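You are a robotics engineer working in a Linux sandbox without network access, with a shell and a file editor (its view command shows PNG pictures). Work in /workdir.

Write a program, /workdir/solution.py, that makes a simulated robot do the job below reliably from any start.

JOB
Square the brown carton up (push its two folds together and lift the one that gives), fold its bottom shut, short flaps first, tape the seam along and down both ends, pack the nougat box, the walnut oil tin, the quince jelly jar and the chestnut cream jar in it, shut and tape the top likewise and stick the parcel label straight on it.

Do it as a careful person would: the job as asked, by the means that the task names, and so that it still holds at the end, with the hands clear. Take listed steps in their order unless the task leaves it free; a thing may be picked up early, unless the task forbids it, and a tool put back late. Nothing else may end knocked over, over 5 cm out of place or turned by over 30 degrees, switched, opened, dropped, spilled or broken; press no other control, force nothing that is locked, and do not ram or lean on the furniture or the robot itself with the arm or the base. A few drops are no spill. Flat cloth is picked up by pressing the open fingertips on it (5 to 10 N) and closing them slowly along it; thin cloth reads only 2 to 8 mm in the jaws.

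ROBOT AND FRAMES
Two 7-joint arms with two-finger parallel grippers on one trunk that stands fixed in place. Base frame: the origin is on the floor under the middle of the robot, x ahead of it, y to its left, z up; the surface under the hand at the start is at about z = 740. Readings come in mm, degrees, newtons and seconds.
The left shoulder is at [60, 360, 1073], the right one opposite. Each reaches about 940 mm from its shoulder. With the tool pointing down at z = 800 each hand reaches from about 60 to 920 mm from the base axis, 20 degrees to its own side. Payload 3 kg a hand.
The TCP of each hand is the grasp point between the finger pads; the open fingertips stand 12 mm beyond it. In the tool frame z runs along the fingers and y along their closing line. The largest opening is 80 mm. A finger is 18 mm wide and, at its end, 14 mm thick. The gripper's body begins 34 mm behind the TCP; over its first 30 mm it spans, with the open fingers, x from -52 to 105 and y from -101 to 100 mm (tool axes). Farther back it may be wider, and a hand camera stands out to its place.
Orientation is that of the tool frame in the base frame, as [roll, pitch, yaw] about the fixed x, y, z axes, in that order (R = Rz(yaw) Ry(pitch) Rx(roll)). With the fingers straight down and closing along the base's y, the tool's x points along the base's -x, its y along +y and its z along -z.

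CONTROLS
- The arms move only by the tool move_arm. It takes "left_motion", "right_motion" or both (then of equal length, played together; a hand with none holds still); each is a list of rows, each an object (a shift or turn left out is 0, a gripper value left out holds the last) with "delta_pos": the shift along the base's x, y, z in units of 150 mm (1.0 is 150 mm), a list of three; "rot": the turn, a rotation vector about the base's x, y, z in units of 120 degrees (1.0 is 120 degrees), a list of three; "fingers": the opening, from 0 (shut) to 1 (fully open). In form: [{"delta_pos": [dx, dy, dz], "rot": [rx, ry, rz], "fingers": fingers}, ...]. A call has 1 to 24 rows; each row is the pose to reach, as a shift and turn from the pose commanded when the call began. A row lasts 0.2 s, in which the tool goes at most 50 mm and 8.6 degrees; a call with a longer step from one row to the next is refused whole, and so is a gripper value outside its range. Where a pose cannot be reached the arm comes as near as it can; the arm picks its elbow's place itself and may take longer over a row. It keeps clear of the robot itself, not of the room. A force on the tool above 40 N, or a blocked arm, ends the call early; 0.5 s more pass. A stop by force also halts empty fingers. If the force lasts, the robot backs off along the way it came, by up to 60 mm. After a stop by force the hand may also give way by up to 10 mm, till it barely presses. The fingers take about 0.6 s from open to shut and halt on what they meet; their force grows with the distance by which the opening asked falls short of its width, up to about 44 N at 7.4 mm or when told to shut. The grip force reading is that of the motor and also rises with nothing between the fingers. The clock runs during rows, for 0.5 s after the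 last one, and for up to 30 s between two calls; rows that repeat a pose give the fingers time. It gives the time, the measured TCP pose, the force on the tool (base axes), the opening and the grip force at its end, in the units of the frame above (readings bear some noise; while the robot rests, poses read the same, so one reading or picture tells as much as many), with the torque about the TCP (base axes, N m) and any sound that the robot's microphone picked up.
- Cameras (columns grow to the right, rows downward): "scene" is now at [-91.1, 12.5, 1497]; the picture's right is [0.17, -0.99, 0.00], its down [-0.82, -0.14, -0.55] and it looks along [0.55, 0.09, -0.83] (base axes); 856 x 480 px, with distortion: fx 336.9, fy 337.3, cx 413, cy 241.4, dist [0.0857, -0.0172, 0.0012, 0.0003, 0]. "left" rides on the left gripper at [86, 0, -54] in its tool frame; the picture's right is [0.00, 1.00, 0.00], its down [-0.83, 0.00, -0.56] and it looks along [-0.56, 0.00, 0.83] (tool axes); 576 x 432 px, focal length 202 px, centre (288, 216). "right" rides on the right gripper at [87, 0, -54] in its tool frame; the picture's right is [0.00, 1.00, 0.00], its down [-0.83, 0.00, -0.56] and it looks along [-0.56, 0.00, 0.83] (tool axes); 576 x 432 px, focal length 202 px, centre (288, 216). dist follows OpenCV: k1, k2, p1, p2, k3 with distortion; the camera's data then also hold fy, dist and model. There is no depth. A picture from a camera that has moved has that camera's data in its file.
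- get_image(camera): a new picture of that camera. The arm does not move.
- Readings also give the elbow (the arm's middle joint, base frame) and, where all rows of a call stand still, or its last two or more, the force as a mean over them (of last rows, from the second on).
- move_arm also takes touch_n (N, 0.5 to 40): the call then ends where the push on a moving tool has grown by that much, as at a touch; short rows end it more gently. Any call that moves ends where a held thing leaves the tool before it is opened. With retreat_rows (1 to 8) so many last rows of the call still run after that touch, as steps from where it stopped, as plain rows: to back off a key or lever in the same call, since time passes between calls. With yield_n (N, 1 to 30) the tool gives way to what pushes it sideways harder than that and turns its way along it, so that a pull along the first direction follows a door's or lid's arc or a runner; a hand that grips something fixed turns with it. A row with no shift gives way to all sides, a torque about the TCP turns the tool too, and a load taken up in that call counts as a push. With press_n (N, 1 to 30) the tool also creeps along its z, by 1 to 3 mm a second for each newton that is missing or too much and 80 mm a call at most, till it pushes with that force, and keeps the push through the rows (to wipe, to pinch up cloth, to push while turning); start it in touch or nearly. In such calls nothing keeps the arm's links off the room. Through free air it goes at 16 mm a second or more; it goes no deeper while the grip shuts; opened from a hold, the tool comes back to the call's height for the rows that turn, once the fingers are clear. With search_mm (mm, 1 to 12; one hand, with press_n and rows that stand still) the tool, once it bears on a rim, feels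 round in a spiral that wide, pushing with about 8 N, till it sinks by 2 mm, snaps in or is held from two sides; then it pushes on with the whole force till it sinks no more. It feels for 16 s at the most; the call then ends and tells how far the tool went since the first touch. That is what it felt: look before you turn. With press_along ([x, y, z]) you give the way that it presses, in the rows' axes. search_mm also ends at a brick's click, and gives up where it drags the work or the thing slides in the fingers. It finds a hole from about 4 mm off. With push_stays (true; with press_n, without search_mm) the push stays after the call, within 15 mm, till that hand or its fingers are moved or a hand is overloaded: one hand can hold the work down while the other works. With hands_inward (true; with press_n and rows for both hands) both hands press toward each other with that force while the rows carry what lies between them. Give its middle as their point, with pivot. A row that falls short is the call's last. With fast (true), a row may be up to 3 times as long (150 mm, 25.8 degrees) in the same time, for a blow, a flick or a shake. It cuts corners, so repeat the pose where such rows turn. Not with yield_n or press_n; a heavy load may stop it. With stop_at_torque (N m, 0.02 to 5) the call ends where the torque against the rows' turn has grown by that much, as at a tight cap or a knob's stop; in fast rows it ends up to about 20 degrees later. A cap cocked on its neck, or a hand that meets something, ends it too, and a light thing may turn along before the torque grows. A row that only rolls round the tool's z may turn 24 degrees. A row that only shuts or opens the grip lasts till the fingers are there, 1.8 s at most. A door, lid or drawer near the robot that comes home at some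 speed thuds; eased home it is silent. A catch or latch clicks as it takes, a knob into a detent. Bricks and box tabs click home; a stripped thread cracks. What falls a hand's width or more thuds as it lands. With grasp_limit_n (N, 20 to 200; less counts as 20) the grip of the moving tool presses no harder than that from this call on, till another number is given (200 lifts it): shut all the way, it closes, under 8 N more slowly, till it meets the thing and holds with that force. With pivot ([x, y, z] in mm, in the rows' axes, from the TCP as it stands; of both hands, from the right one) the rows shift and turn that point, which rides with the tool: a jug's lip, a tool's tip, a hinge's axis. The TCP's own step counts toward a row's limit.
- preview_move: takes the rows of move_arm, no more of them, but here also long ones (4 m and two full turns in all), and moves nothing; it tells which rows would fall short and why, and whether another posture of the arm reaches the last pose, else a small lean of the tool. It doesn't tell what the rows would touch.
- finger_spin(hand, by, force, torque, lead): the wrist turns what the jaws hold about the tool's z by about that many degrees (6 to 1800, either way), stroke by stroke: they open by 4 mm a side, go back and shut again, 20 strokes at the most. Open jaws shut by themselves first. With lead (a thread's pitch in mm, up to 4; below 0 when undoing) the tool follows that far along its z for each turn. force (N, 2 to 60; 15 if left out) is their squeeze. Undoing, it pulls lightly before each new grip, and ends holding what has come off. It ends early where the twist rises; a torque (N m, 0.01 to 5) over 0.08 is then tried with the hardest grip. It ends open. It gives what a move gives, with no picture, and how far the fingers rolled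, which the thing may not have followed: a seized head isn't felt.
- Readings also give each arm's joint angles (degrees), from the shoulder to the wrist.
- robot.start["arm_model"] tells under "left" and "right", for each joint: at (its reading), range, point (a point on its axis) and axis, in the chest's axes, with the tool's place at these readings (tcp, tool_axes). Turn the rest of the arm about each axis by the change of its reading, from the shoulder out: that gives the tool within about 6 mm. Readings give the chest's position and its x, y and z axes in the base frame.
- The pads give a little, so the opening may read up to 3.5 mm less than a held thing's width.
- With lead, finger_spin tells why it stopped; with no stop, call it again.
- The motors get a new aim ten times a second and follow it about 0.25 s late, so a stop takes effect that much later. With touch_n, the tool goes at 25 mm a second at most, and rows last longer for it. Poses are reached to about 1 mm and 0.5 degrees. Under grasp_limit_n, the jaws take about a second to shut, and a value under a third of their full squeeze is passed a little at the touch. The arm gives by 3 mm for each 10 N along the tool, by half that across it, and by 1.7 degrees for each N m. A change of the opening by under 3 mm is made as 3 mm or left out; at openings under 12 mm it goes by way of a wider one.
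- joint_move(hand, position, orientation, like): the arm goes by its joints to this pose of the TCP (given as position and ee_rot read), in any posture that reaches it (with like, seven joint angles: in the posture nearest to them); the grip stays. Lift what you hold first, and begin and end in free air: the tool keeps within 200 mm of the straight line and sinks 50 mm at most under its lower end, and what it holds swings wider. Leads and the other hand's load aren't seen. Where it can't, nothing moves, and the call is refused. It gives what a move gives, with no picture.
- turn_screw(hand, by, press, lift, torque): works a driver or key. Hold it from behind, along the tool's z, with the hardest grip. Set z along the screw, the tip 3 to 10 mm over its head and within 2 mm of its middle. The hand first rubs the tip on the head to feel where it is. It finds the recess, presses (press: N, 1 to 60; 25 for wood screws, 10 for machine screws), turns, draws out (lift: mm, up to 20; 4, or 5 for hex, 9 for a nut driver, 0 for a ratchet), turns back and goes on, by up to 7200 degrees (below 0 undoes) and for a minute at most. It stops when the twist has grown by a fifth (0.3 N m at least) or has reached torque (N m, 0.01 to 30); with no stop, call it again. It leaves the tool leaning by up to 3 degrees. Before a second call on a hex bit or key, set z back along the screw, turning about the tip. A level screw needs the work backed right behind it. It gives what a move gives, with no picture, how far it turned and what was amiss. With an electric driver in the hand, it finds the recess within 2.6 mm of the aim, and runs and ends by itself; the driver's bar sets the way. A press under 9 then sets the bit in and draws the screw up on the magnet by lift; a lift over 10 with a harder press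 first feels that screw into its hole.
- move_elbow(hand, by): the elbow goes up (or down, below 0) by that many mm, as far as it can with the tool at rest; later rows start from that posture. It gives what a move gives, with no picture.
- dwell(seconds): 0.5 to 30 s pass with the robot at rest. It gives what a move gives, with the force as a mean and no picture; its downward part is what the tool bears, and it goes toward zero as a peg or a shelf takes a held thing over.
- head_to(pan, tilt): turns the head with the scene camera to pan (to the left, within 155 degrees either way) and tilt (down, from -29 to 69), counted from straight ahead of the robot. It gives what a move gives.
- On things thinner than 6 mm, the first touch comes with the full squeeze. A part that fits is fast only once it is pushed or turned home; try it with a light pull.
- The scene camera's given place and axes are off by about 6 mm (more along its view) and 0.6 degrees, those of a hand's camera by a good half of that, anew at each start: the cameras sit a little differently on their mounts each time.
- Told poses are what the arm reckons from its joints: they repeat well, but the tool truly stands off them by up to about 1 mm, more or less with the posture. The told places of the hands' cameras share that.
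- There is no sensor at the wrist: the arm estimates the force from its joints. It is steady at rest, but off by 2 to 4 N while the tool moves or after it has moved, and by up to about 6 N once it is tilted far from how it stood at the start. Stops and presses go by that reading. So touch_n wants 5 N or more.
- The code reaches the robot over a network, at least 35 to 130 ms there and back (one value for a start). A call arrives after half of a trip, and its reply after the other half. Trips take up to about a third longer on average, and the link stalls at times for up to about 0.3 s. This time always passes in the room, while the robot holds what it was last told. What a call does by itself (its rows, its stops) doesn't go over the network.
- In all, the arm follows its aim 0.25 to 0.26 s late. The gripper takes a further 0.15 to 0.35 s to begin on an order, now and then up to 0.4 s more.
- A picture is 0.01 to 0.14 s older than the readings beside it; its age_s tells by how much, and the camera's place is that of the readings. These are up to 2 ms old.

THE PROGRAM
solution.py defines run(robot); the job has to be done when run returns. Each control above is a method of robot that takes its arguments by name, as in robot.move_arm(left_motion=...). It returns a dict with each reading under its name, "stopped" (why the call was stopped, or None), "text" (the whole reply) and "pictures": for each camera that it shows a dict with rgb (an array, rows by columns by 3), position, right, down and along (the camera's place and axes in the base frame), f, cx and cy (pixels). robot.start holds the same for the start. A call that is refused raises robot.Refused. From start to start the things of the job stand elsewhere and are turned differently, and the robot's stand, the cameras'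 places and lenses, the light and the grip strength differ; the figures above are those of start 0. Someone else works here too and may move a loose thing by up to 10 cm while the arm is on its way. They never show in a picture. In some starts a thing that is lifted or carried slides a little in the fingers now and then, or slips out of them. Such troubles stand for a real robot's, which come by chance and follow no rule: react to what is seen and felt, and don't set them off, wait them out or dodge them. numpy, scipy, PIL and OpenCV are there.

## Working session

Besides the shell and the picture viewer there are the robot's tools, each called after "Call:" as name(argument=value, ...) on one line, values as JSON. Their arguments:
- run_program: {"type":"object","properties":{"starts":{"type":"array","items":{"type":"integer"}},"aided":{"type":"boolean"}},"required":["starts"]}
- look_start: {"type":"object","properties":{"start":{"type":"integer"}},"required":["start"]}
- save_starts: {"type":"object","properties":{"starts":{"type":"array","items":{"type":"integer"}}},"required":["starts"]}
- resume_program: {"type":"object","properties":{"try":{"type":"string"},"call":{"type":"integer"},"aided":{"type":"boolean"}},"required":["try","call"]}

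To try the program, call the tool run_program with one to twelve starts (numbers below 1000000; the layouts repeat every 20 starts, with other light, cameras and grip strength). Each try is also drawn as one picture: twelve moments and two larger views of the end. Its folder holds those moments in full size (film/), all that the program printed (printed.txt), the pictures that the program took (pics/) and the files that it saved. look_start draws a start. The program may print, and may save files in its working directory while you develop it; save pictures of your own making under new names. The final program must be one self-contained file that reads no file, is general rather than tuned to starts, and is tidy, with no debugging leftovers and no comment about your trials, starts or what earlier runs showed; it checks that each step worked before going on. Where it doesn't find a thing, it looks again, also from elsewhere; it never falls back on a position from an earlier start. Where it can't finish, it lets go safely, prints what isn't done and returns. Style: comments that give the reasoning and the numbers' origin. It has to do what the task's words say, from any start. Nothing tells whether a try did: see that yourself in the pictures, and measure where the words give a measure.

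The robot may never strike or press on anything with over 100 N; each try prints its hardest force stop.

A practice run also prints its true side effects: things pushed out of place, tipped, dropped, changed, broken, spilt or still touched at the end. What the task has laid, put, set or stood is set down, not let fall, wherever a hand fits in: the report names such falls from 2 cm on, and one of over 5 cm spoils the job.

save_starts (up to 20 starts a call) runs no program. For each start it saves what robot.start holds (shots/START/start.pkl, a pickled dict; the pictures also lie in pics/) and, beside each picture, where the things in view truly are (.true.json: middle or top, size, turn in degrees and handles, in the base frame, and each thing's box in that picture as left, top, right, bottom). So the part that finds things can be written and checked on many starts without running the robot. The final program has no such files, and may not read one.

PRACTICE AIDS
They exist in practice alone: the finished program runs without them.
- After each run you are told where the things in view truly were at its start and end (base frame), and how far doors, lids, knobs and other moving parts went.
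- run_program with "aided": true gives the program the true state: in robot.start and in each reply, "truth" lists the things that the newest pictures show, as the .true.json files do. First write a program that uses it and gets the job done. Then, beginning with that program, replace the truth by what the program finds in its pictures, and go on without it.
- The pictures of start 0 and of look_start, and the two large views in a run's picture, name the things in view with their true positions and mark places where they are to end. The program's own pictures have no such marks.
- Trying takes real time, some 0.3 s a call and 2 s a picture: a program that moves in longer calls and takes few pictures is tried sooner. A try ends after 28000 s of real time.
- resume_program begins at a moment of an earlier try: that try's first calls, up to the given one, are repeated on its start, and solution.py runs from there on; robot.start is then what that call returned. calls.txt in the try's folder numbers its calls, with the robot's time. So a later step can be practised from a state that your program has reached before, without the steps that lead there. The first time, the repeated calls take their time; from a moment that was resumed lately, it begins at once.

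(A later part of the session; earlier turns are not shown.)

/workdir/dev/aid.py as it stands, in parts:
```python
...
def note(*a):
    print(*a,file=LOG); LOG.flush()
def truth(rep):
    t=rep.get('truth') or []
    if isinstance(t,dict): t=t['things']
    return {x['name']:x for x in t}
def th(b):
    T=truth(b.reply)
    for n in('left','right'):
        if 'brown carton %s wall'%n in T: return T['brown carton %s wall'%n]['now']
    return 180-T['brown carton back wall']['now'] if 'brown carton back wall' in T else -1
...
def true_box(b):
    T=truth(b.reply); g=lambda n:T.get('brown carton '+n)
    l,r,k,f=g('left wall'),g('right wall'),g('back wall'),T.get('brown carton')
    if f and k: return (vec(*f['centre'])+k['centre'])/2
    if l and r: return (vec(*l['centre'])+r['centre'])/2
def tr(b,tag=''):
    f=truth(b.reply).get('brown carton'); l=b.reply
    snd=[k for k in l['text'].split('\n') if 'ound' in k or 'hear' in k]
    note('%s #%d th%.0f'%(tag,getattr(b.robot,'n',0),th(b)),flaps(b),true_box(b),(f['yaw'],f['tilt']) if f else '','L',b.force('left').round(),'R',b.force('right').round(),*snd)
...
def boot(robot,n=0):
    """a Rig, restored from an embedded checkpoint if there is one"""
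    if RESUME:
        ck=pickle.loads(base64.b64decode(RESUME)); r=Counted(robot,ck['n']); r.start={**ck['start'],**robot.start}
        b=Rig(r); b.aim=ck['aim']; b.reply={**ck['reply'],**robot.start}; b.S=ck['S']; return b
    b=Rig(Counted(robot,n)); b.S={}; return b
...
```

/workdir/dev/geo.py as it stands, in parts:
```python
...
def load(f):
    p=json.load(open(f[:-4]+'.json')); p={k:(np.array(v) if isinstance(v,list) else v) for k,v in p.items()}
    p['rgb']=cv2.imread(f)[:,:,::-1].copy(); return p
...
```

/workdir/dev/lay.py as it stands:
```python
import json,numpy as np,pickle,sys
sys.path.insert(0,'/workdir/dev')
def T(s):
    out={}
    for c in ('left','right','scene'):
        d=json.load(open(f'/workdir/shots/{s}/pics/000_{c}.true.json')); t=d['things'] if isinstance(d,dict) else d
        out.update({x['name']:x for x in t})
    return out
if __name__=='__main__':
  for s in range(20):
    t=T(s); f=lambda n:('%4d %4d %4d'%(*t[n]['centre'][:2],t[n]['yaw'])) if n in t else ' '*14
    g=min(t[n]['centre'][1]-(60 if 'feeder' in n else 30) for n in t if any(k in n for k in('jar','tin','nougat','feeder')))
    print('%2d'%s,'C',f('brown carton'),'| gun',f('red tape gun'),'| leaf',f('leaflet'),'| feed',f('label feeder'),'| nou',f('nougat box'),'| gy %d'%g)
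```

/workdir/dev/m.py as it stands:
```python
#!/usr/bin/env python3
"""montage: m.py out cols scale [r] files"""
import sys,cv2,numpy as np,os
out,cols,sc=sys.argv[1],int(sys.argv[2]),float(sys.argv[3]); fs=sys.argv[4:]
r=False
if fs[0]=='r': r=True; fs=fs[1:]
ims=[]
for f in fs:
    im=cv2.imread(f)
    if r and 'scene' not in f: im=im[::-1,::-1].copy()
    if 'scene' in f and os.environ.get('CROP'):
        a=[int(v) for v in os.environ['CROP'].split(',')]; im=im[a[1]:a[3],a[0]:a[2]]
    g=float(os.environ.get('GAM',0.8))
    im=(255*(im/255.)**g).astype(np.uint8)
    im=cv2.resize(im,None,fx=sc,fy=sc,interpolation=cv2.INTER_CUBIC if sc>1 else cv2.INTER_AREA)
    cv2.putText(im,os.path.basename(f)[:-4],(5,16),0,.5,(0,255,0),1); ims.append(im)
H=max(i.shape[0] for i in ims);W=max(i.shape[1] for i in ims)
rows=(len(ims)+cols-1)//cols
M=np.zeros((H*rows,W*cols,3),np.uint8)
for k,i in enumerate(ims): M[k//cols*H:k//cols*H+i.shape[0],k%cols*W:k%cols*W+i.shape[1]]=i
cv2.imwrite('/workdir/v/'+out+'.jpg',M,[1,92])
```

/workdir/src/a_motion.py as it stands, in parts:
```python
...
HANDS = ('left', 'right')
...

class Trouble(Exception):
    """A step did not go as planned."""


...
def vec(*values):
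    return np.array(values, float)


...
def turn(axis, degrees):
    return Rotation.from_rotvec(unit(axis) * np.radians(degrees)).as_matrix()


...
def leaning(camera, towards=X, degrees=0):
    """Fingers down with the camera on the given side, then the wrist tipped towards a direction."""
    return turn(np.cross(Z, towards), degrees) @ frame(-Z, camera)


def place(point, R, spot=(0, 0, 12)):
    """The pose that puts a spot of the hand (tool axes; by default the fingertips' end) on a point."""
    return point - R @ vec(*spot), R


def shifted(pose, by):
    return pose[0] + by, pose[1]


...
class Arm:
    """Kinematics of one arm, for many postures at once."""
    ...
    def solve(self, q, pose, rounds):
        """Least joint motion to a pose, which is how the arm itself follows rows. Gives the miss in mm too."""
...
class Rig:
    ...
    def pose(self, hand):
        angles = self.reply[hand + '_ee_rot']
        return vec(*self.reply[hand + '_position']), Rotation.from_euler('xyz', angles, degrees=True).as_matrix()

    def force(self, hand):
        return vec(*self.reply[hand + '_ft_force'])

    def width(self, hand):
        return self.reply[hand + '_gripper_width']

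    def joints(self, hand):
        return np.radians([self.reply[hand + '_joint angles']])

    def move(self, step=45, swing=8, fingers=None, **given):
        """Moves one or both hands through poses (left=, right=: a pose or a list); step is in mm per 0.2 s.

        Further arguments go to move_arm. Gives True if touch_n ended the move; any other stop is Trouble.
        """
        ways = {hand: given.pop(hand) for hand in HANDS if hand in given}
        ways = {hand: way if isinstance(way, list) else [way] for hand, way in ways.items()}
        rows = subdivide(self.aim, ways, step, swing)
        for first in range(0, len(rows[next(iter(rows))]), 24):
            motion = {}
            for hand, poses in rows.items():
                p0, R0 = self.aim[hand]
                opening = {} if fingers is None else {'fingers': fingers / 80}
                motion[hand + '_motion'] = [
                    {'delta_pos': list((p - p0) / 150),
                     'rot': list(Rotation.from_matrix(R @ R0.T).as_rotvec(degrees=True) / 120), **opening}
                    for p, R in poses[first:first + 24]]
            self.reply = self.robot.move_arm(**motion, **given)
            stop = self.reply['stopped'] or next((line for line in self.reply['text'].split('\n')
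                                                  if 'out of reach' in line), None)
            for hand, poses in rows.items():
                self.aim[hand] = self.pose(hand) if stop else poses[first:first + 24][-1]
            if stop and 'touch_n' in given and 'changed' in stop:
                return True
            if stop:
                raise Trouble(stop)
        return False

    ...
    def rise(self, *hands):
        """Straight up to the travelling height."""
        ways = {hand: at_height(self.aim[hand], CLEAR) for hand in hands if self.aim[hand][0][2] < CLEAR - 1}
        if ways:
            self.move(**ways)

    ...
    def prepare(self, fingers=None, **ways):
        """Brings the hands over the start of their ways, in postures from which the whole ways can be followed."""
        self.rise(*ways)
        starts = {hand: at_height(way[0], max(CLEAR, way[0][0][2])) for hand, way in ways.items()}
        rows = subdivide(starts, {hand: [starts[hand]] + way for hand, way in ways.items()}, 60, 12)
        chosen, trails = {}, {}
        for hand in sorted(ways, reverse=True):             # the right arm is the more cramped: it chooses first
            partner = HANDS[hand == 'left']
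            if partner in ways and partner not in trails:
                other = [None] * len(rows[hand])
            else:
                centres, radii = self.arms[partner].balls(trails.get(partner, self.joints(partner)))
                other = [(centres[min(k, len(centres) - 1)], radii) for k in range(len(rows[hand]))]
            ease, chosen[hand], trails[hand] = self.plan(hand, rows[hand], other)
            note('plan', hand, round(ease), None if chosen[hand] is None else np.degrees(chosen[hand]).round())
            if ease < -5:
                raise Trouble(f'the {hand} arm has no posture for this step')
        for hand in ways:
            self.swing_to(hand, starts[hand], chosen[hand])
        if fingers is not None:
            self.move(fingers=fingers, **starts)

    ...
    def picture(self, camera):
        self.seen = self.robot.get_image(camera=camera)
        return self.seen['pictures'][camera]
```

Call:
run_program(starts=[6], aided=true)

```text
start 6: the program crashed; ended at 48 s after 23 calls; force stops 0; side effects: none; picture: runs/033_start6/film.png
truly, at the start (base frame, mm): brown carton middle [485.0, -125.0, 742.0], turned -90.0 degrees; nougat box middle [549.0, 222.0, 757.0], turned -14.0 degrees; brown carton inside top [440.0, -125.0, 818.0], turned -90.0 degrees; walnut oil tin middle [487.0, 105.0, 773.0], turned -118.0 degrees; quince jelly jar middle [373.0, 29.0, 771.0], turned -16.0 degrees; chestnut cream jar middle [436.0, 193.0, 771.0], turned 61.0 degrees; parcel label middle [593.0, 110.0, 815.0], turned -90.0 degrees; brown carton back top flap middle [574.0, -275.0, 751.0], turned to 0.0 degrees (shut 90.0, open 0.0); brown carton back wall middle [485.0, -275.0, 751.0], turned to 178.0 degrees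 (shut 90.0, open 0.0); label feeder middle [631.0, 110.0, 777.0], turned -90.0 degrees; leaflet middle [834.0, -200.0, 873.0], turned -90.0 degrees; brown carton front top flap middle [574.0, -125.0, 742.0], turned to 0.0 degrees (shut 90.0, open 0.0); brown carton left top flap middle [570.0, -90.0, 748.0], turned to 0.0 degrees (shut 90.0, open 0.0); brown carton back bottom flap middle [396.0, -275.0, 751.0], turned to 0.0 degrees (shut 90.0, open 0.0); brown carton left wall middle [485.0, -90.0, 748.0], turned to 2.0 degrees (shut 90.0, open 0.0); red tape gun middle [514.0, -526.0, 769.0], turned 10.0 degrees
truly, at the end (base frame, mm): brown carton middle [490.0, -123.0, 742.0], turned -91.0 degrees; nougat box middle [549.0, 222.0, 757.0], turned -14.0 degrees; brown carton inside top [445.0, -122.0, 818.0], turned -91.0 degrees; walnut oil tin middle [487.0, 105.0, 773.0], turned -118.0 degrees; quince jelly jar middle [373.0, 29.0, 771.0], turned -16.0 degrees; chestnut cream jar middle [436.0, 193.0, 771.0], turned 61.0 degrees; parcel label middle [593.0, 110.0, 815.0], turned -90.0 degrees; label feeder middle [631.0, 110.0, 777.0], turned -90.0 degrees; brown carton back wall middle [486.0, -273.0, 751.0], turned to 178.0 degrees (shut 90.0, open 0.0); brown carton back bottom flap middle [397.0, -271.0, 751.0], turned to 0.0 degrees (shut 90.0, open 0.0); brown carton back top flap middle [575.0, -275.0, 751.0], turned to 0.0 degrees (shut 90.0, open 0.0); brown carton left wall middle [491.0, -88.0, 748.0], turned to 2.0 degrees (shut 90.0, open 0.0); brown carton front bottom flap middle [401.0, -121.0, 742.0], turned to 0.0 degrees (shut 90.0, open 0.0); brown carton front top flap middle [579.0, -125.0, 742.0], turned to 0.0 degrees (shut 90.0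, open 0.0); brown carton left bottom flap middle [406.0, -86.0, 748.0], turned to 0.0 degrees (shut 90.0, open 0.0); brown carton left top flap middle [576.0, -90.0, 748.0], turned to 0.0 degrees (shut 90.0, open 0.0)
truly, parts that move: brown carton back top flap turns from 90 (shut) to 0 (open) degrees: 0 at the start, 0 to 0 on the way, 0 at the end; brown carton back wall turns from 90 (shut) to 0 (open) degrees: 178 at the start, 178 to 178 on the way, 178 at the end; brown carton front top flap turns from 90 (shut) to 0 (open) degrees: 0 at the start, 0 to 0 on the way, 0 at the end; brown carton left top flap turns from 90 (shut) to 0 (open) degrees: 0 at the start, 0 to 0 on the way, 0 at the end; brown carton back bottom flap turns from 90 (shut) to 0 (open) degrees: 0 at the start, 0 to 0 on the way, 0 at the end; brown carton left wall turns from 90 (shut) to 0 (open) degrees: 2 at the start, 2 to 2 on the way, 2 at the end; brown carton front bottom flap turns from 90 (shut) to 0 (open) degrees: 0 at the start, 0 to 0 on the way, 0 at the end; brown carton left bottom flap turns from 90 (shut) to 0 (open) degrees: 0 at the start, 0 to 0 on the way, 0 at the end
Traceback (most recent call last):
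  File "solution.py", line 326, in run
    b.prepare(fingers=op,right=[p]); b.move(right=shifted(p,Z*15)); b.reply=b.robot.dwell(seconds=1); f0=b.force('right')
    ~~~~~~~~~^^^^^^^^^^^^^^^^^^^^^^
  File "solution.py", line 250, in prepare
    raise Trouble(f'the {hand} arm has no posture for this step')
<run_path>.Trouble: the right arm has no posture for this step
```

```bash
cd /workdir && dev/lg2 | grep -v -e ^plan -e ^swing
```

```text
runs/033_start6
vert open z 760.9 [-1.4 -1.3  9.7]
    [ -0. -30.  -0.] [  0. -26.   0.] [-0.6  3.7  8.6]
    [0. 0. 0.] [ 1. 25.  0.] [-1.1 -6.6  9.5]
    [30.  0.  0.] [21.  2.  0.] [-5.  -0.8 12.2]
    [0. 0. 0.] [-22.   0.   0.] [ 4.9 -1.6  8.5]
vert shut z 760.8 [-4.3 -0.7  9.9]
    [ -0. -30.  -0.] [  1. -27.   0.] [-1.7  6.2 10.5]
    [0. 0. 0.] [ 2. 26.  0.] [ 0.5 -4.4 13.4]
    [30.  0.  0.] [26.  3.  0.] [-5.5  3.5 10.3]
    [0. 0. 0.] [-23.  -1.   0.] [2.  1.8 9.1]
23 47.6 s move_arm
```

```bash
cd /workdir && cat > dev/f3.py <<'EOF'
def run(robot):
    b=boot(robot,0)
    c=lambda:vec(*truth(b.reply)['brown carton']['centre'])
    for name,R,spot,op in (('cam45',leaning(X,X,-45),(-9,0,12),40),('cam20',leaning(X,X,-20),(-9,0,12),40),
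                           ('y25 shut',leaning(X,Y,-25),(0,14,12),0)):
        P=c()+vec(0,-130,0); P[2]=753
        if name.startswith('y'): spot=(0,14*np.sign(-R[2,1]),12)
        p=place(P,R,spot)
        b.prepare(fingers=op,right=[p]); b.move(right=shifted(p,Z*15)); b.reply=b.robot.dwell(seconds=1); f0=b.force('right')
        b.move(right=shifted(p,-Z*12),step=2,touch_n=6); p=shifted(b.aim['right'],-Z*4); b.move(right=p); 
        note(name,'z',(p[0]+R@spot)[2],b.force('right')-f0)
        for d in (-Y*30,Y*0,X*30,X*0):
            c0=c(); b.move(right=shifted(p,d),step=3); note('   ',d,c()-c0,b.force('right')-f0)
        b.rise('right')
EOF
dev/mk src/a_motion.py dev/aid.py dev/f3.py
```

```text
(no output)
```

Call:
run_program(starts=[6], aided=true)

```text
start 6: the program crashed; ended at 1 s after 1 calls; force stops 0; side effects: none; picture: runs/034_start6/film.png
truly, at the start (base frame, mm): brown carton middle [485.0, -125.0, 742.0], turned -90.0 degrees; nougat box middle [549.0, 222.0, 757.0], turned -14.0 degrees; brown carton inside top [440.0, -125.0, 818.0], turned -90.0 degrees; walnut oil tin middle [487.0, 105.0, 773.0], turned -118.0 degrees; quince jelly jar middle [373.0, 29.0, 771.0], turned -16.0 degrees; chestnut cream jar middle [436.0, 193.0, 771.0], turned 61.0 degrees; parcel label middle [593.0, 110.0, 815.0], turned -90.0 degrees; brown carton back top flap middle [574.0, -275.0, 751.0], turned to 0.0 degrees (shut 90.0, open 0.0); brown carton back wall middle [485.0, -275.0, 751.0], turned to 178.0 degrees (shut 90.0, open 0.0); label feeder middle [631.0, 110.0, 777.0], turned -90.0 degrees; leaflet middle [834.0, -200.0, 873.0], turned -90.0 degrees; brown carton front top flap middle [574.0, -125.0, 742.0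], turned to 0.0 degrees (shut 90.0, open 0.0); brown carton left top flap middle [570.0, -90.0, 748.0], turned to 0.0 degrees (shut 90.0, open 0.0); brown carton back bottom flap middle [396.0, -275.0, 751.0], turned to 0.0 degrees (shut 90.0, open 0.0); brown carton left wall middle [485.0, -90.0, 748.0], turned to 2.0 degrees (shut 90.0, open 0.0); red tape gun middle [514.0, -526.0, 769.0], turned 10.0 degrees
truly, at the end (base frame, mm): brown carton middle [485.0, -125.0, 742.0], turned -90.0 degrees; nougat box middle [549.0, 222.0, 757.0], turned -14.0 degrees; brown carton inside top [440.0, -125.0, 818.0], turned -90.0 degrees; walnut oil tin middle [487.0, 105.0, 773.0], turned -118.0 degrees; quince jelly jar middle [373.0, 29.0, 771.0], turned -16.0 degrees; chestnut cream jar middle [436.0, 193.0, 771.0], turned 61.0 degrees; parcel label middle [593.0, 110.0, 815.0], turned -90.0 degrees; label feeder middle [631.0, 110.0, 777.0], turned -90.0 degrees; brown carton back top flap middle [574.0, -275.0, 751.0], turned to 0.0 degrees (shut 90.0, open 0.0); brown carton back wall middle [485.0, -275.0, 751.0], turned to 178.0 degrees (shut 90.0, open 0.0); leaflet middle [834.0, -200.0, 873.0], turned -90.0 degrees; brown carton front top flap middle [574.0, -125.0, 742.0], turned to 0.0 degrees (shut 90.0, open 0.0); brown carton left top flap middle [570.0, -90.0, 748.0], turned to 0.0 degrees (shut 90.0, open 0.0); brown carton back bottom flap middle [396.0, -275.0, 751.0], turned to 0.0 degrees (shut 90.0, open 0.0); brown carton left wall middle [485.0, -90.0, 748.0], turned to 2.0 degrees (shut 90.0, open 0.0); red tape gun middle [514.0, -526.0, 769.0], turned 10.0 degrees
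truly, parts that move: brown carton back top flap turns from 90 (shut) to 0 (open) degrees: 0 at the start, 0 to 0 on the way, 0 at the end; brown carton back wall turns from 90 (shut) to 0 (open) degrees: 178 at the start, 178 to 178 on the way, 178 at the end; brown carton front top flap turns from 90 (shut) to 0 (open) degrees: 0 at the start, 0 to 0 on the way, 0 at the end; brown carton left top flap turns from 90 (shut) to 0 (open) degrees: 0 at the start, 0 to 0 on the way, 0 at the end; brown carton back bottom flap turns from 90 (shut) to 0 (open) degrees: 0 at the start, 0 to 0 on the way, 0 at the end; brown carton left wall turns from 90 (shut) to 0 (open) degrees: 2 at the start, 2 to 2 on the way, 2 at the end
Traceback (most recent call last):
  File "solution.py", line 326, in run
    b.prepare(fingers=op,right=[p]); b.move(right=shifted(p,Z*15)); b.reply=b.robot.dwell(seconds=1); f0=b.force('right')
    ~~~~~~~~~^^^^^^^^^^^^^^^^^^^^^^
  File "solution.py", line 250, in prepare
    raise Trouble(f'the {hand} arm has no posture for this step')
<run_path>.Trouble: the right arm has no posture for this step
```

```bash
cd /workdir && dev/lg2 | grep -v -e ^plan -e ^swing
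```

```text
runs/034_start6
1 1.0 s move_arm
```

```bash
cd /workdir && sed -i "s/leaning(X,X,-45)/leaning(Y,Y,-45)/; s/leaning(X,X,-20)/leaning(Y,Y,-20)/" dev/f3.py && cat > dev/dry.py <<'EOF'
"""kinematics-only stand-in for the robot: dry.py [start] runs solution.py for reachability"""
import sys,pickle,runpy,os,numpy as np
sys.path.insert(0,'/workdir/src'); sys.path.insert(0,'/workdir/dev')
from a_motion import Arm,HANDS,Rotation
import lay
class Dry:
    class Refused(Exception): pass
    def __init__(s,n):
        s.start=pickle.load(open(f'/workdir/shots/{n}/start.pkl','rb')); s.start['truth']=list(lay.T(n).values())
        s.arm={h:Arm(s.start,h) for h in HANDS}; s.q={h:np.radians([s.start[h+'_joint angles']]) for h in HANDS}
        s.cmd={h:(np.array(s.start[h+'_position']),Rotation.from_euler('xyz',s.start[h+'_ee_rot'],degrees=True).as_matrix()) for h in HANDS}
        s.w={h:80 for h in HANDS}
    def rep(s,text=''):
        r=dict(s.start,text=text,stopped=None)
        for h in HANDS:
            r[h+'_position']=list(s.cmd[h][0]); r[h+'_ee_rot']=list(Rotation.from_matrix(s.cmd[h][1]).as_euler('xyz',degrees=True)); r[h+'_joint angles']=list(np.degrees(s.q[h][0])); r[h+'_gripper_width']=s.w[h]
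        return r
    def move_arm(s,**kw):
        t=''
        for h in HANDS:
            p0,R0=s.cmd[h]
            for row in kw.get(h+'_motion',[]):
                s.cmd[h]=(p0+150*np.array(row.get('delta_pos',[0,0,0])),Rotation.from_rotvec(120*np.array(row.get('rot',[0,0,0.])),degrees=True).as_matrix()@R0)
                s.q[h],miss=s.arm[h].solve(s.q[h],s.cmd[h],4)
                if miss[0]>2: t='%s out of reach %s'%(h,np.degrees(s.q[h][0]).round())
                if 'fingers' in row: s.w[h]=80*row['fingers']
        return s.rep(t)
    def joint_move(s,hand,position,orientation,like):
        s.cmd[hand]=(np.array(position),Rotation.from_euler('xyz',orientation,degrees=True).as_matrix()); s.q[hand]=np.radians([like]); return s.rep()
    def __getattr__(s,k): return lambda **kw:s.rep()
if __name__=='__main__':
    os.makedirs('/tmp/dry',exist_ok=True); os.chdir('/tmp/dry')
    try: runpy.run_path('/workdir/solution.py')['run'](Dry(int(sys.argv[1]) if sys.argv[1:] else 6))
    except Exception as e:
        import traceback; print(''.join(traceback.format_exception(e)[-3:]))
    os.system('grep -e ^plan log.txt')
EOF
dev/mk src/a_motion.py dev/aid.py dev/f3.py; python3 dev/dry.py 6
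```

```text
plan right -10 [ -7. -21.   3. 138.  48.  75.  68.]
  File "/workdir/solution.py", line 326, in run
    b.prepare(fingers=op,right=[p]); b.move(right=shifted(p,Z*15)); b.reply=b.robot.dwell(seconds=1); f0=b.force('right')
    ~~~~~~~~~^^^^^^^^^^^^^^^^^^^^^^
  File "/workdir/solution.py", line 250, in prepare
    raise Trouble(f'the {hand} arm has no posture for this step')
<run_path>.Trouble: the right arm has no posture for this step
```

```bash
cd /workdir && sed -i "s/if ease < -5:/if ease < LEAST_EASE:/" src/a_motion.py && sed -i "s/^class Trouble(Exception):/LEAST_EASE = -5\n\n\nclass Trouble(Exception):/" src/a_motion.py && sed -i '1i LEAST_EASE=-15' dev/f3.py && dev/mk src/a_motion.py dev/aid.py dev/f3.py; python3 dev/dry.py 6
```

```text
plan right -10 [ -7. -21.   3. 138.  48.  75.  68.]
plan right -3 [-13. -24.  17. 135.  29.  70.  82.]
plan right -3 [  83.  -59.  -61.  136.  -30.   68. -139.]
```

Call:
run_program(starts=[6], aided=true)

```text
start 6: the program ran to its end; ended at 75 s after 34 calls; force stops 0; side effects: none; picture: runs/035_start6/film.png
truly, at the start (base frame, mm): brown carton middle [485.0, -125.0, 742.0], turned -90.0 degrees; nougat box middle [549.0, 222.0, 757.0], turned -14.0 degrees; brown carton inside top [440.0, -125.0, 818.0], turned -90.0 degrees; walnut oil tin middle [487.0, 105.0, 773.0], turned -118.0 degrees; quince jelly jar middle [373.0, 29.0, 771.0], turned -16.0 degrees; chestnut cream jar middle [436.0, 193.0, 771.0], turned 61.0 degrees; parcel label middle [593.0, 110.0, 815.0], turned -90.0 degrees; brown carton back top flap middle [574.0, -275.0, 751.0], turned to 0.0 degrees (shut 90.0, open 0.0); brown carton back wall middle [485.0, -275.0, 751.0], turned to 178.0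 degrees (shut 90.0, open 0.0); label feeder middle [631.0, 110.0, 777.0], turned -90.0 degrees; leaflet middle [834.0, -200.0, 873.0], turned -90.0 degrees; brown carton front top flap middle [574.0, -125.0, 742.0], turned to 0.0 degrees (shut 90.0, open 0.0); brown carton left top flap middle [570.0, -90.0, 748.0], turned to 0.0 degrees (shut 90.0, open 0.0); brown carton back bottom flap middle [396.0, -275.0, 751.0], turned to 0.0 degrees (shut 90.0, open 0.0); brown carton left wall middle [485.0, -90.0, 748.0], turned to 2.0 degrees (shut 90.0, open 0.0); red tape gun middle [514.0, -526.0, 769.0], turned 10.0 degrees
truly, at the end (base frame, mm): brown carton middle [494.0, -126.0, 742.0], turned -92.0 degrees; nougat box middle [549.0, 222.0, 757.0], turned -14.0 degrees; brown carton inside top [450.0, -124.0, 819.0], turned -92.0 degrees; walnut oil tin middle [487.0, 105.0, 773.0], turned -118.0 degrees; quince jelly jar middle [373.0, 29.0, 771.0], turned -16.0 degrees; chestnut cream jar middle [436.0, 193.0, 771.0], turned 61.0 degrees; parcel label middle [593.0, 110.0, 815.0], turned -90.0 degrees; label feeder middle [631.0, 110.0, 777.0], turned -90.0 degrees; brown carton back wall middle [488.0, -275.0, 751.0], turned to 178.0 degrees (shut 90.0, open 0.0); brown carton back top flap middle [577.0, -279.0, 751.0], turned to 0.0 degrees (shut 90.0, open 0.0); brown carton back bottom flap middle [399.0, -272.0, 751.0], turned to 0.0 degrees (shut 90.0, open 0.0); brown carton left wall middle [496.0, -90.0, 748.0], turned to 2.0 degrees (shut 90.0, open 0.0); brown carton front top flap middle [583.0, -129.0, 742.0], turned to 0.0 degrees (shut 90.0, open 0.0); brown carton front bottom flap middle [405.0, -122.0, 742.0], turned to -0.0 degrees (shut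 90.0, open 0.0); brown carton left top flap middle [580.0, -94.0, 748.0], turned to 0.0 degrees (shut 90.0, open 0.0); brown carton left bottom flap middle [411.0, -87.0, 748.0], turned to 0.0 degrees (shut 90.0, open 0.0)
truly, parts that move: brown carton back top flap turns from 90 (shut) to 0 (open) degrees: 0 at the start, 0 to 0 on the way, 0 at the end; brown carton back wall turns from 90 (shut) to 0 (open) degrees: 178 at the start, 178 to 178 on the way, 178 at the end; brown carton front top flap turns from 90 (shut) to 0 (open) degrees: 0 at the start, 0 to 0 on the way, 0 at the end; brown carton left top flap turns from 90 (shut) to 0 (open) degrees: 0 at the start, 0 to 0 on the way, 0 at the end; brown carton back bottom flap turns from 90 (shut) to 0 (open) degrees: 0 at the start, 0 to 0 on the way, 0 at the end; brown carton left wall turns from 90 (shut) to 0 (open) degrees: 2 at the start, 2 to 2 on the way, 2 at the end; brown carton front bottom flap turns from 90 (shut) to 0 (open) degrees: 0 at the start, 0 to 0 on the way, -0 at the end; brown carton left bottom flap turns from 90 (shut) to 0 (open) degrees: 0 at the start, 0 to 0 on the way, 0 at the end
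```

```bash
cd /workdir && dev/lg2 | grep -v -e ^plan -e ^swing
```

```text
runs/035_start6
cam45 z 748.5507575950825 [-2.9 -2.7 12.6]
    [ -0. -30.  -0.] [  0. -27.   0.] [ 0.4  4.  12.3]
    [0. 0. 0.] [ 2. 24.  0.] [-2.5 -7.6 13.6]
    [30.  0.  0.] [23.  4.  0.] [-6.8  0.2 15.6]
    [0. 0. 0.] [-21.  -1.   0.] [ 4.7 -2.4  9.8]
cam20 z 748.445507260638 [-4.1  0.1  9. ]
    [ -0. -30.  -0.] [  0. -28.   0.] [-2.5  4.   8.6]
    [0. 0. 0.] [ 2. 25.  0.] [-4.  -6.1 10.1]
    [30.  0.  0.] [25.  3.  0.] [-6.2  0.3 11.6]
    [0. 0. 0.] [-23.  -1.   0.] [ 2.6  2.1 10.2]
y25 shut z 747.7076508911904 [-2.9  0.8 10.4]
    [ -0. -30.  -0.] [  0. -27.   0.] [ 0.6  6.1 12.5]
    [0. 0. 0.] [ 2. 25.  0.] [-1.2 -3.7  9.7]
    [30.  0.  0.] [28.  2.  0.] [-4.4  1.4 10.2]
    [0. 0. 0.] [-26.   0.   0.] [ 2.8  2.2 10.1]
34 75.4 s move_arm
```

```bash
cd /workdir && cat > dev/f3.py <<'EOF'
def squeeze(c,u,side,az,k,skew,rolled,g=45,half=113.5):
    out=u*side; R=turn(u,az)@leaning(out,out,g)
    return place(c+out*(half-k),turn(u,-rolled)@turn(np.cross(u,Z),skew)@R,(-9,0,12))
def run(robot):
    b=boot(robot,74)
    tr(b); c=vec(486.5,-243,817); u=turn(Z,-89)@X
    def S(*steps): return {h:[squeeze(c,u,s,30,k,-13,r) for c,r,k in steps] for h,s in(('left',-1),('right',1))}
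    b.aim={h:w[0] for h,w in S((c,0,-25)).items()}
    b.move(**S((c,0,-6)),step=4); b.picture('left'); b.picture('right')
    for k in (-4,-3,-2,-1,0,1,2,3):
        b.move(**S((c,0,k))); tr(b,'k%d'%k)
        if k==1:
            b.reply=b.robot.dwell(seconds=4); tr(b,'dwell')
    b.picture('left'); b.picture('right'); b.picture('scene')
EOF
dev/mk src/a_motion.py dev/aid.py dev/f3.py
```

```text
(no output)
```

Call:
resume_program(try="032_start6", call=74, aided=true)

```text
start 6: the program ran to its end; ended at 170 s after 15 calls; force stops 0; side effects: pc carton right is still touched; pc carton left is still touched; picture: runs/036_start6/film.png
truly, at the start (base frame, mm): brown carton middle [485.0, -125.0, 742.0], turned -90.0 degrees; nougat box middle [549.0, 222.0, 757.0], turned -14.0 degrees; brown carton inside top [440.0, -125.0, 818.0], turned -90.0 degrees; walnut oil tin middle [487.0, 105.0, 773.0], turned -118.0 degrees; quince jelly jar middle [373.0, 29.0, 771.0], turned -16.0 degrees; chestnut cream jar middle [436.0, 193.0, 771.0], turned 61.0 degrees; parcel label middle [593.0, 110.0, 815.0], turned -90.0 degrees; brown carton back top flap middle [574.0, -275.0, 751.0], turned to 0.0 degrees (shut 90.0, open 0.0); brown carton back wall middle [485.0, -275.0, 751.0], turned to 178.0 degrees (shut 90.0, open 0.0); label feeder middle [631.0, 110.0, 777.0], turned -90.0 degrees; leaflet middle [834.0, -200.0, 873.0], turned -90.0 degrees; brown carton front top flap middle [574.0, -125.0, 742.0], turned to 0.0 degrees (shut 90.0, open 0.0); brown carton left top flap middle [570.0, -90.0, 748.0], turned to 0.0 degrees (shut 90.0, open 0.0); brown carton back bottom flap middle [396.0, -275.0, 751.0], turned to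 0.0 degrees (shut 90.0, open 0.0); brown carton left wall middle [485.0, -90.0, 748.0], turned to 2.0 degrees (shut 90.0, open 0.0); red tape gun middle [514.0, -526.0, 769.0], turned 10.0 degrees
truly, at the end (base frame, mm): brown carton middle [488.0, -226.0, 752.0], turned -88.0 degrees; quince jelly jar middle [373.0, 29.0, 771.0], turned -16.0 degrees; parcel label middle [593.0, 110.0, 815.0], turned -90.0 degrees; brown carton left wall middle [485.0, -134.0, 817.0], turned to 69.5 degrees (shut 90.0, open 0.0); brown carton right wall middle [493.0, -357.0, 836.0], turned to 69.5 degrees (shut 90.0, open 0.0); brown carton right bottom flap middle [408.0, -360.0, 836.0], turned to -0.0 degrees (shut 90.0, open 0.0); brown carton left bottom flap middle [400.0, -137.0, 817.0], turned to 0.0 degrees (shut 90.0, open 0.0); brown carton left top flap middle [570.0, -131.0, 817.0], turned to 0.0 degrees (shut 90.0, open 0.0); brown carton right top flap middle [578.0, -354.0, 836.0], turned to -0.0 degrees (shut 90.0, open 0.0); brown carton back wall middle [489.0, -265.0, 901.0], turned to 110.5 degrees (shut 90.0, open 0.0); brown carton front bottom flap middle [399.0, -229.0, 752.0], turned to 0.0 degrees (shut 90.0, open 0.0); brown carton front top flap middle [577.0, -223.0, 752.0], turned to 0.0 degrees (shut 90.0, open 0.0); brown carton back bottom flap middle [401.0, -268.0, 901.0], turned to 0.0 degrees (shut 90.0, open 0.0); brown carton back top flap middle [578.0, -261.0, 901.0], turned to 0.0 degrees (shut 90.0, open 0.0); label feeder middle [631.0, 110.0, 777.0], turned -90.0 degrees; leaflet middle [834.0, -200.0, 873.0], turned -90.0 degrees
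truly, parts that move: brown carton back top flap turns from 90 (shut) to 0 (open) degrees: 0 at the start, 0 to 0 on the way, 0 at the end; brown carton back wall turns from 90 (shut) to 0 (open) degrees: 178 at the start, 103.2 to 178 on the way, 110.5 at the end; brown carton front top flap turns from 90 (shut) to 0 (open) degrees: 0 at the start, 0 to 0 on the way, 0 at the end; brown carton left top flap turns from 90 (shut) to 0 (open) degrees: 0 at the start, 0 to 0 on the way, 0 at the end; brown carton back bottom flap turns from 90 (shut) to 0 (open) degrees: 0 at the start, 0 to 0 on the way, 0 at the end; brown carton left wall turns from 90 (shut) to 0 (open) degrees: 2 at the start, 2 to 76.8 on the way, 69.5 at the end; brown carton right wall turns from 90 (shut) to 0 (open) degrees: 76.8 at the start, 69.5 to 76.8 on the way, 69.5 at the end; brown carton right bottom flap turns from 90 (shut) to 0 (open) degrees: -0 at the start, -0 to -0 on the way, -0 at the end
```

```bash
cd /workdir && dev/lg2; R=$(ls -d runs/* | tail -1); python3 dev/m.py a 2 0.9 $(ls $R/pics/*.png | tail -5 | head -4)
```

```text
runs/036_start6
 #74 th77 l0 r-0 f0 b0 / l0 r0 b0 [ 486.5 -243.   817. ] (-89.0, 0) L [0. 0. 1.] R [ 0. -0.  2.]
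k-4 #78 th77 l0 r-0 f0 b0 / l0 r0 b0 [ 486.5 -243.   817. ] (-89.0, 0) L [-0.  1. -1.] R [0. 0. 1.]
k-3 #79 th77 l0 r-0 f0 b0 / l0 r0 b0 [ 486.5 -243.   817. ] (-89.0, 0) L [ 1.  1. -1.] R [-0.  0.  0.]
k-2 #80 th77 l0 r-0 f0 b0 / l0 r0 b0 [ 486.5 -243.   817. ] (-89.0, 0) L [-0.  2. -0.] R [-0. -0.  0.]
k-1 #81 th77 l0 r-0 f0 b0 / l0 r0 b0 [ 486.5 -243.   817. ] (-89.0, 0) L [ 1.  2. -1.] R [ 0. -1.  0.]
k0 #82 th77 l0 r-0 f0 b0 / l0 r-0 b0 [ 486.5 -243.   817. ] (-89.0, 0) L [0. 4. 0.] R [-0. -2. -1.]
k1 #83 th77 l0 r-0 f0 b0 / l0 r-0 b0 [ 486.5 -243.   817. ] (-89.0, 0) L [1. 5. 0.] R [-0. -2. -1.]
dwell #84 th77 l0 r-0 f0 b0 / l0 r-0 b0 [ 486.5 -243.   817. ] (-89.0, 0) L [1. 5. 0.] R [-0. -2. -2.]
k2 #85 th73 l0 r-0 f0 b0 / l0 r-0 f0 [ 487.5 -244.   821.5] (-89.0, 3) L [ 0.  5. -1.] R [-0. -2. -0.]
k3 #86 th70 l0 r-0 f0 b0 / l0 r-0 f0 [ 488.5 -245.   826.5] (-88.0, 5) L [0. 5. 0.] R [ 0. -2. -1.]
89 170.4 s get_image
```

View /workdir/v/a.jpg

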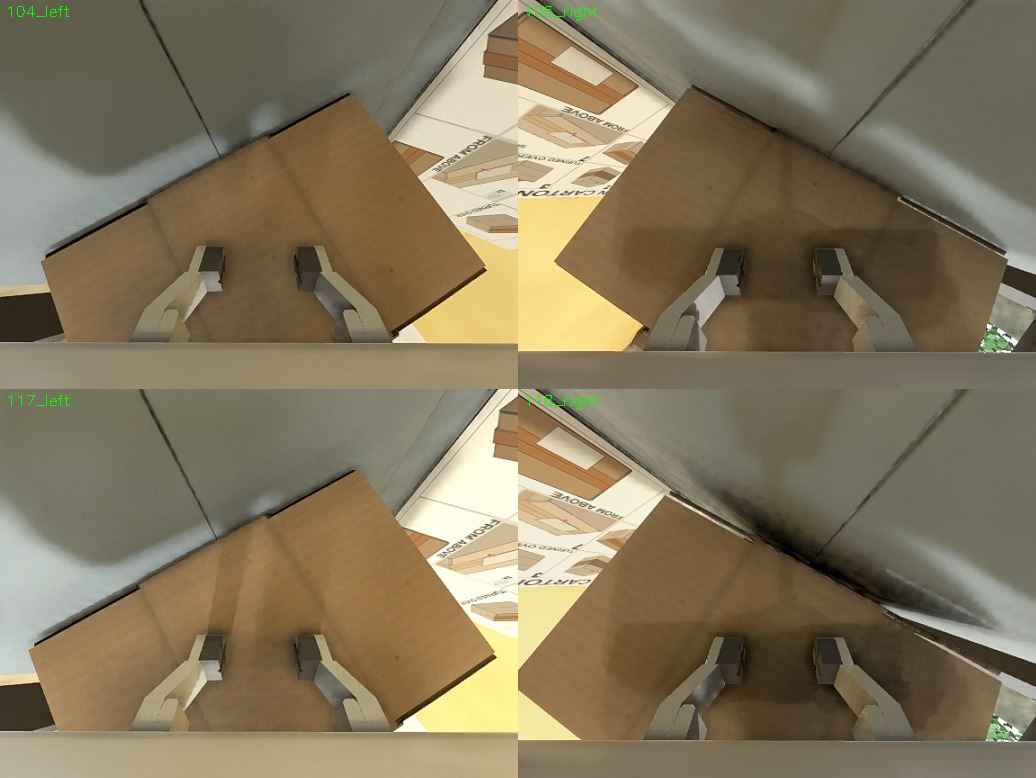

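```bash
cd /workdir && cat > dev/f3.py <<'EOF'
def squeeze(c,u,side,az,k,skew,rolled,g=45,half=113.5):
    out=u*side; R=turn(u,az)@leaning(out,out,g)
    return place(c+out*(half-k),turn(u,-rolled)@turn(np.cross(u,Z),skew)@R,(-9,0,12))
def run(robot):
    b=boot(robot,74)
    tr(b); c=vec(486.5,-243,817); u=turn(Z,-89)@X
    def S(g,*steps): return {h:[squeeze(c,u,s,30,k,-13,r,g) for c,r,k in steps] for h,s in(('left',-1),('right',1))}
    b.aim={h:w[0] for h,w in S(45,(c,0,-25)).items()}
    T=lambda:np.r_[b.reply['left_ft_torque'],b.reply['right_ft_torque']]*100
    for g in (45,53):
        b.move(**S(g,(c,0,-15)),step=4); b.move(**S(g,(c,0,-4)),step=4); t0=T(); tr(b,'g%d'%g)
        for k in (0,1,2,3,5):
            b.move(**S(g,(c,0,k))); tr(b,'k%d'%k); note('      ',T()-t0)
            if th(b)<72: break
        b.move(**S(g,(c,0,-15)),step=2)
        c=true_box(b)
EOF
dev/mk src/a_motion.py dev/aid.py dev/f3.py
```

```text
(no output)
```

Call:
resume_program(try="032_start6", call=74, aided=true)

```text
start 6: the program ran to its end; ended at 172 s after 13 calls; force stops 0; side effects: none; picture: runs/037_start6/film.png
truly, at the start (base frame, mm): brown carton middle [485.0, -125.0, 742.0], turned -90.0 degrees; nougat box middle [549.0, 222.0, 757.0], turned -14.0 degrees; brown carton inside top [440.0, -125.0, 818.0], turned -90.0 degrees; walnut oil tin middle [487.0, 105.0, 773.0], turned -118.0 degrees; quince jelly jar middle [373.0, 29.0, 771.0], turned -16.0 degrees; chestnut cream jar middle [436.0, 193.0, 771.0], turned 61.0 degrees; parcel label middle [593.0, 110.0, 815.0], turned -90.0 degrees; brown carton back top flap middle [574.0, -275.0, 751.0], turned to 0.0 degrees (shut 90.0, open 0.0); brown carton back wall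 middle [485.0, -275.0, 751.0], turned to 178.0 degrees (shut 90.0, open 0.0); label feeder middle [631.0, 110.0, 777.0], turned -90.0 degrees; leaflet middle [834.0, -200.0, 873.0], turned -90.0 degrees; brown carton front top flap middle [574.0, -125.0, 742.0], turned to 0.0 degrees (shut 90.0, open 0.0); brown carton left top flap middle [570.0, -90.0, 748.0], turned to 0.0 degrees (shut 90.0, open 0.0); brown carton back bottom flap middle [396.0, -275.0, 751.0], turned to 0.0 degrees (shut 90.0, open 0.0); brown carton left wall middle [485.0, -90.0, 748.0], turned to 2.0 degrees (shut 90.0, open 0.0); red tape gun middle [514.0, -526.0, 769.0], turned 10.0 degrees
truly, at the end (base frame, mm): brown carton middle [490.0, -221.0, 742.0], turned -87.0 degrees; quince jelly jar middle [373.0, 29.0, 771.0], turned -16.0 degrees; brown carton left wall middle [485.0, -131.0, 816.0], turned to 73.0 degrees (shut 90.0, open 0.0); brown carton right wall middle [497.0, -355.0, 815.0], turned to 73.0 degrees (shut 90.0, open 0.0); brown carton left top flap middle [570.0, -127.0, 816.0], turned to 0.0 degrees (shut 90.0, open 0.0); brown carton right bottom flap middle [412.0, -359.0, 815.0], turned to -0.0 degrees (shut 90.0, open 0.0); brown carton right top flap middle [582.0, -350.0, 815.0], turned to -0.0 degrees (shut 90.0, open 0.0); brown carton left bottom flap middle [400.0, -136.0, 816.0], turned to 0.0 degrees (shut 90.0, open 0.0); brown carton back wall middle [492.0, -265.0, 889.0], turned to 107.0 degrees (shut 90.0, open 0.0); brown carton front top flap middle [579.0, -216.0, 742.0], turned to 0.0 degrees (shut 90.0, open 0.0); brown carton back bottom flap middle [404.0, -270.0, 889.0], turned to 0.0 degrees (shut 90.0, open 0.0); brown carton back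 top flap middle [581.0, -260.0, 889.0], turned to 0.0 degrees (shut 90.0, open 0.0); brown carton front bottom flap middle [401.0, -226.0, 742.0], turned to 0.0 degrees (shut 90.0, open 0.0); label feeder middle [631.0, 110.0, 777.0], turned -90.0 degrees; red tape gun middle [575.0, -715.0, 769.0], turned 10.0 degrees; leaflet middle [834.0, -200.0, 873.0], turned -90.0 degrees
truly, parts that move: brown carton back top flap turns from 90 (shut) to 0 (open) degrees: 0 at the start, 0 to 0 on the way, 0 at the end; brown carton back wall turns from 90 (shut) to 0 (open) degrees: 178 at the start, 103.2 to 178 on the way, 107 at the end; brown carton front top flap turns from 90 (shut) to 0 (open) degrees: 0 at the start, 0 to 0 on the way, 0 at the end; brown carton left top flap turns from 90 (shut) to 0 (open) degrees: 0 at the start, 0 to 0 on the way, 0 at the end; brown carton back bottom flap turns from 90 (shut) to 0 (open) degrees: 0 at the start, 0 to 0 on the way, 0 at the end; brown carton left wall turns from 90 (shut) to 0 (open) degrees: 2 at the start, 2 to 76.8 on the way, 73 at the end; brown carton right wall turns from 90 (shut) to 0 (open) degrees: 76.8 at the start, 70.7 to 76.8 on the way, 73 at the end; brown carton right bottom flap turns from 90 (shut) to 0 (open) degrees: -0 at the start, -0 to -0 on the way, -0 at the end
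```

```bash
cd /workdir && dev/lg2
```

```text
runs/037_start6
 #74 th77 l0 r-0 f0 b0 / l0 f0 b0 [ 486.5 -243.   817. ] (-89.0, 0) L [0. 0. 1.] R [ 0. -0.  2.]
g45 #76 th77 l0 r-0 f0 b0 / l0 f0 b0 [ 486.5 -243.   817. ] (-89.0, 0) L [-0.  4. -3.] R [-1.  0.  1.]
k0 #77 th77 l0 r-0 f0 b0 / l0 f0 b0 [ 486.5 -243.   817. ] (-89.0, 0) L [-1.  2. -1.] R [-0. -0.  1.]
       [20.  5.  9. -2. -4.  9.]
k1 #78 th77 l0 r-0 f0 b0 / l0 f0 b0 [ 486.5 -243.   817. ] (-89.0, 0) L [-2.  5. -0.] R [-1. -3.  0.]
       [20.  0. 16. -1. -4.  3.]
k2 #79 th74 l0 r-0 f0 b0 / l0 f0 b0 [ 487.5 -244.   820.5] (-89.0, 2) L [-0.  5. -0.] R [-0. -2.  0.]
       [23. 11.  4. 10. -1.  3.]
k3 #80 th71 l0 r-0 f0 b0 / l0 f0 b0 [ 488.5 -245.   825. ] (-88.0, 5) L [-0.  5. -1.] R [-1. -2. -0.]
       [23. 10. -4.  7. -7.  0.]
g53 #83 th73 l0 r-0 f0 b0 / l0 f0 b0 [ 491.5 -242.5  815.5] (-87.0, 0) L [ 1.  1. -1.] R [-0. -0.  2.]
k0 #84 th73 l0 r-0 f0 b0 / l0 f0 b0 [ 491.5 -243.   815.5] (-87.0, 0) L [ 1.  4. -1.] R [ 1. -2.  1.]
       [-6. -7. -7. -1.  0. 12.]
k1 #85 th73 l0 r-0 f0 b0 / l0 f0 b0 [ 491.  -242.5  815.5] (-87.0, 0) L [ 0.  6. -0.] R [ 1. -3.  0.]
       [-12. -14.  -5.  -3.   2.  11.]
k2 #86 th72 l0 r-0 f0 b0 / l0 f0 b0 [ 490.  -243.5  820. ] (-87.0, 2) L [-2.  6.  0.] R [ 1. -3.  1.]
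       [-12. -28.   9. -10.  -1.  10.]
87 171.8 s move_arm
```

```bash
cd /workdir && python3 dev/lay.py; python3 - <<'EOF'
import json
d=json.load(open('/workdir/shots/6/pics/000_scene.true.json')); t=d['things'] if isinstance(d,dict) else d
for x in t:
    if any(k in x['name'] for k in('inside','label','gun','goal','nougat')): print(x)
print([k for k in d] if isinstance(d,dict) else '')
EOF
```

```text
 0 C  420  -57  -92 | gun  402 -414   13 | leaf  712 -142  -91 | feed  506  142  -79 | nou  260  105 -107 | gy 72
 1 C  409 -202  -98 | gun  401 -617   13 | leaf  663 -262 -104 | feed  484  137  -78 | nou  369  122   90 | gy -45
 2 C                | gun  475 -437   16 | leaf  814 -179  -87 | feed  601  149  -75 | nou  454  354   41 | gy 89
 3 C  559 -110 -111 | gun                | leaf                | feed  672  131 -115 | nou  510  194  128 | gy 28
 4 C  385  -75  -90 | gun                | leaf  734 -150  -90 | feed  531  160  -90 | nou  411  174  -61 | gy 49
 5 C  389 -236  -78 | gun                | leaf  717 -340  -93 | feed  577   32  -68 | nou  380   33  178 | gy -93
 6 C  485 -125  -90 | gun  514 -526   10 | leaf  834 -200  -90 | feed  631  110  -90 | nou  549  222  -14 | gy -1
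 7 C  421 -110  -64 | gun                | leaf  792 -160  -83 | feed  587  139  -82 | nou  330  257  119 | gy 50
 8 C  558 -106  -74 | gun                | leaf  867 -241  -81 | feed  625  121  -93 | nou  417  208   -9 | gy -18
 9 C  535 -125  -90 | gun                | leaf                | feed  681  110  -90 | nou  557  164  108 | gy 19
10 C                | gun  411 -544   11 | leaf                | feed  573  132 -101 | nou  280  222 -166 | gy -41
11 C  425 -163  -66 | gun                | leaf  791 -169  -87 | feed  576   76  -84 | nou  551  262   19 | gy 16
12 C  356  -67  -91 | gun                | leaf  806   18  -94 | feed  431  171  -95 | nou  301  184   35 | gy 111
13 C  505 -144  -99 | gun                | leaf                | feed  635  194  -77 | nou  505   42  -88 | gy 12
14 C                | gun                | leaf  734 -250  -90 | feed  531   60  -90 | nou  349   55   97 | gy 0
15 C  488 -181  -96 | gun                | leaf                | feed  680   37  -65 | nou  538   51  -99 | gy -29
16 C  385  -75  -90 | gun                | leaf  734 -150  -90 | feed  531  160  -90 | nou  395  267   75 | gy 80
17 C  525  -28  -81 | gun                | leaf  793 -116  -88 | feed                | nou  374  145  -99 | gy 115
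18 C  535 -176  -71 | gun                | leaf                | feed  698  105  -90 | nou  608  236 -176 | gy 0
19 C  682 -180  -85 | gun                | leaf                | feed  774  144  -97 | nou  628  192 -124 | gy -41
{'name': 'nougat box', 'centre': [549.0, 222.0, 757.0], 'size': [85.0, 45.0, 34.0], 'yaw': -14.0, 'tilt': 0, 'foot_top_z': [740.0, 774.0], 'box': [297, 205, 329, 241]}
{'name': 'brown carton inside', 'top': [440.0, -125.0, 818.0], 'size': [208.0, 138.0], 'yaw': -90.0}
{'name': 'parcel label', 'centre': [593.0, 110.0, 815.0], 'size': [60.0, 90.0, 0.0], 'yaw': -90.0, 'tilt': 0, 'foot_top_z': [814.0, 816.0], 'box': [343, 180, 369, 208]}
{'name': 'label feeder', 'centre': [631.0, 110.0, 777.0], 'size': [120.0, 118.0, 75.0], 'yaw': -90.0, 'tilt': 0, 'foot_top_z': [740.0, 815.0], 'box': [332, 166, 383, 217]}
{'name': 'red tape gun', 'centre': [514.0, -526.0, 769.0], 'size': [307.0, 125.0, 58.0], 'yaw': 10.0, 'tilt': 0, 'foot_top_z': [740.0, 798.0], 'handles': [[425.0, -559.0, 769.0]], 'box': [580, 166, 670, 275]}
['time_s', 'things']
```

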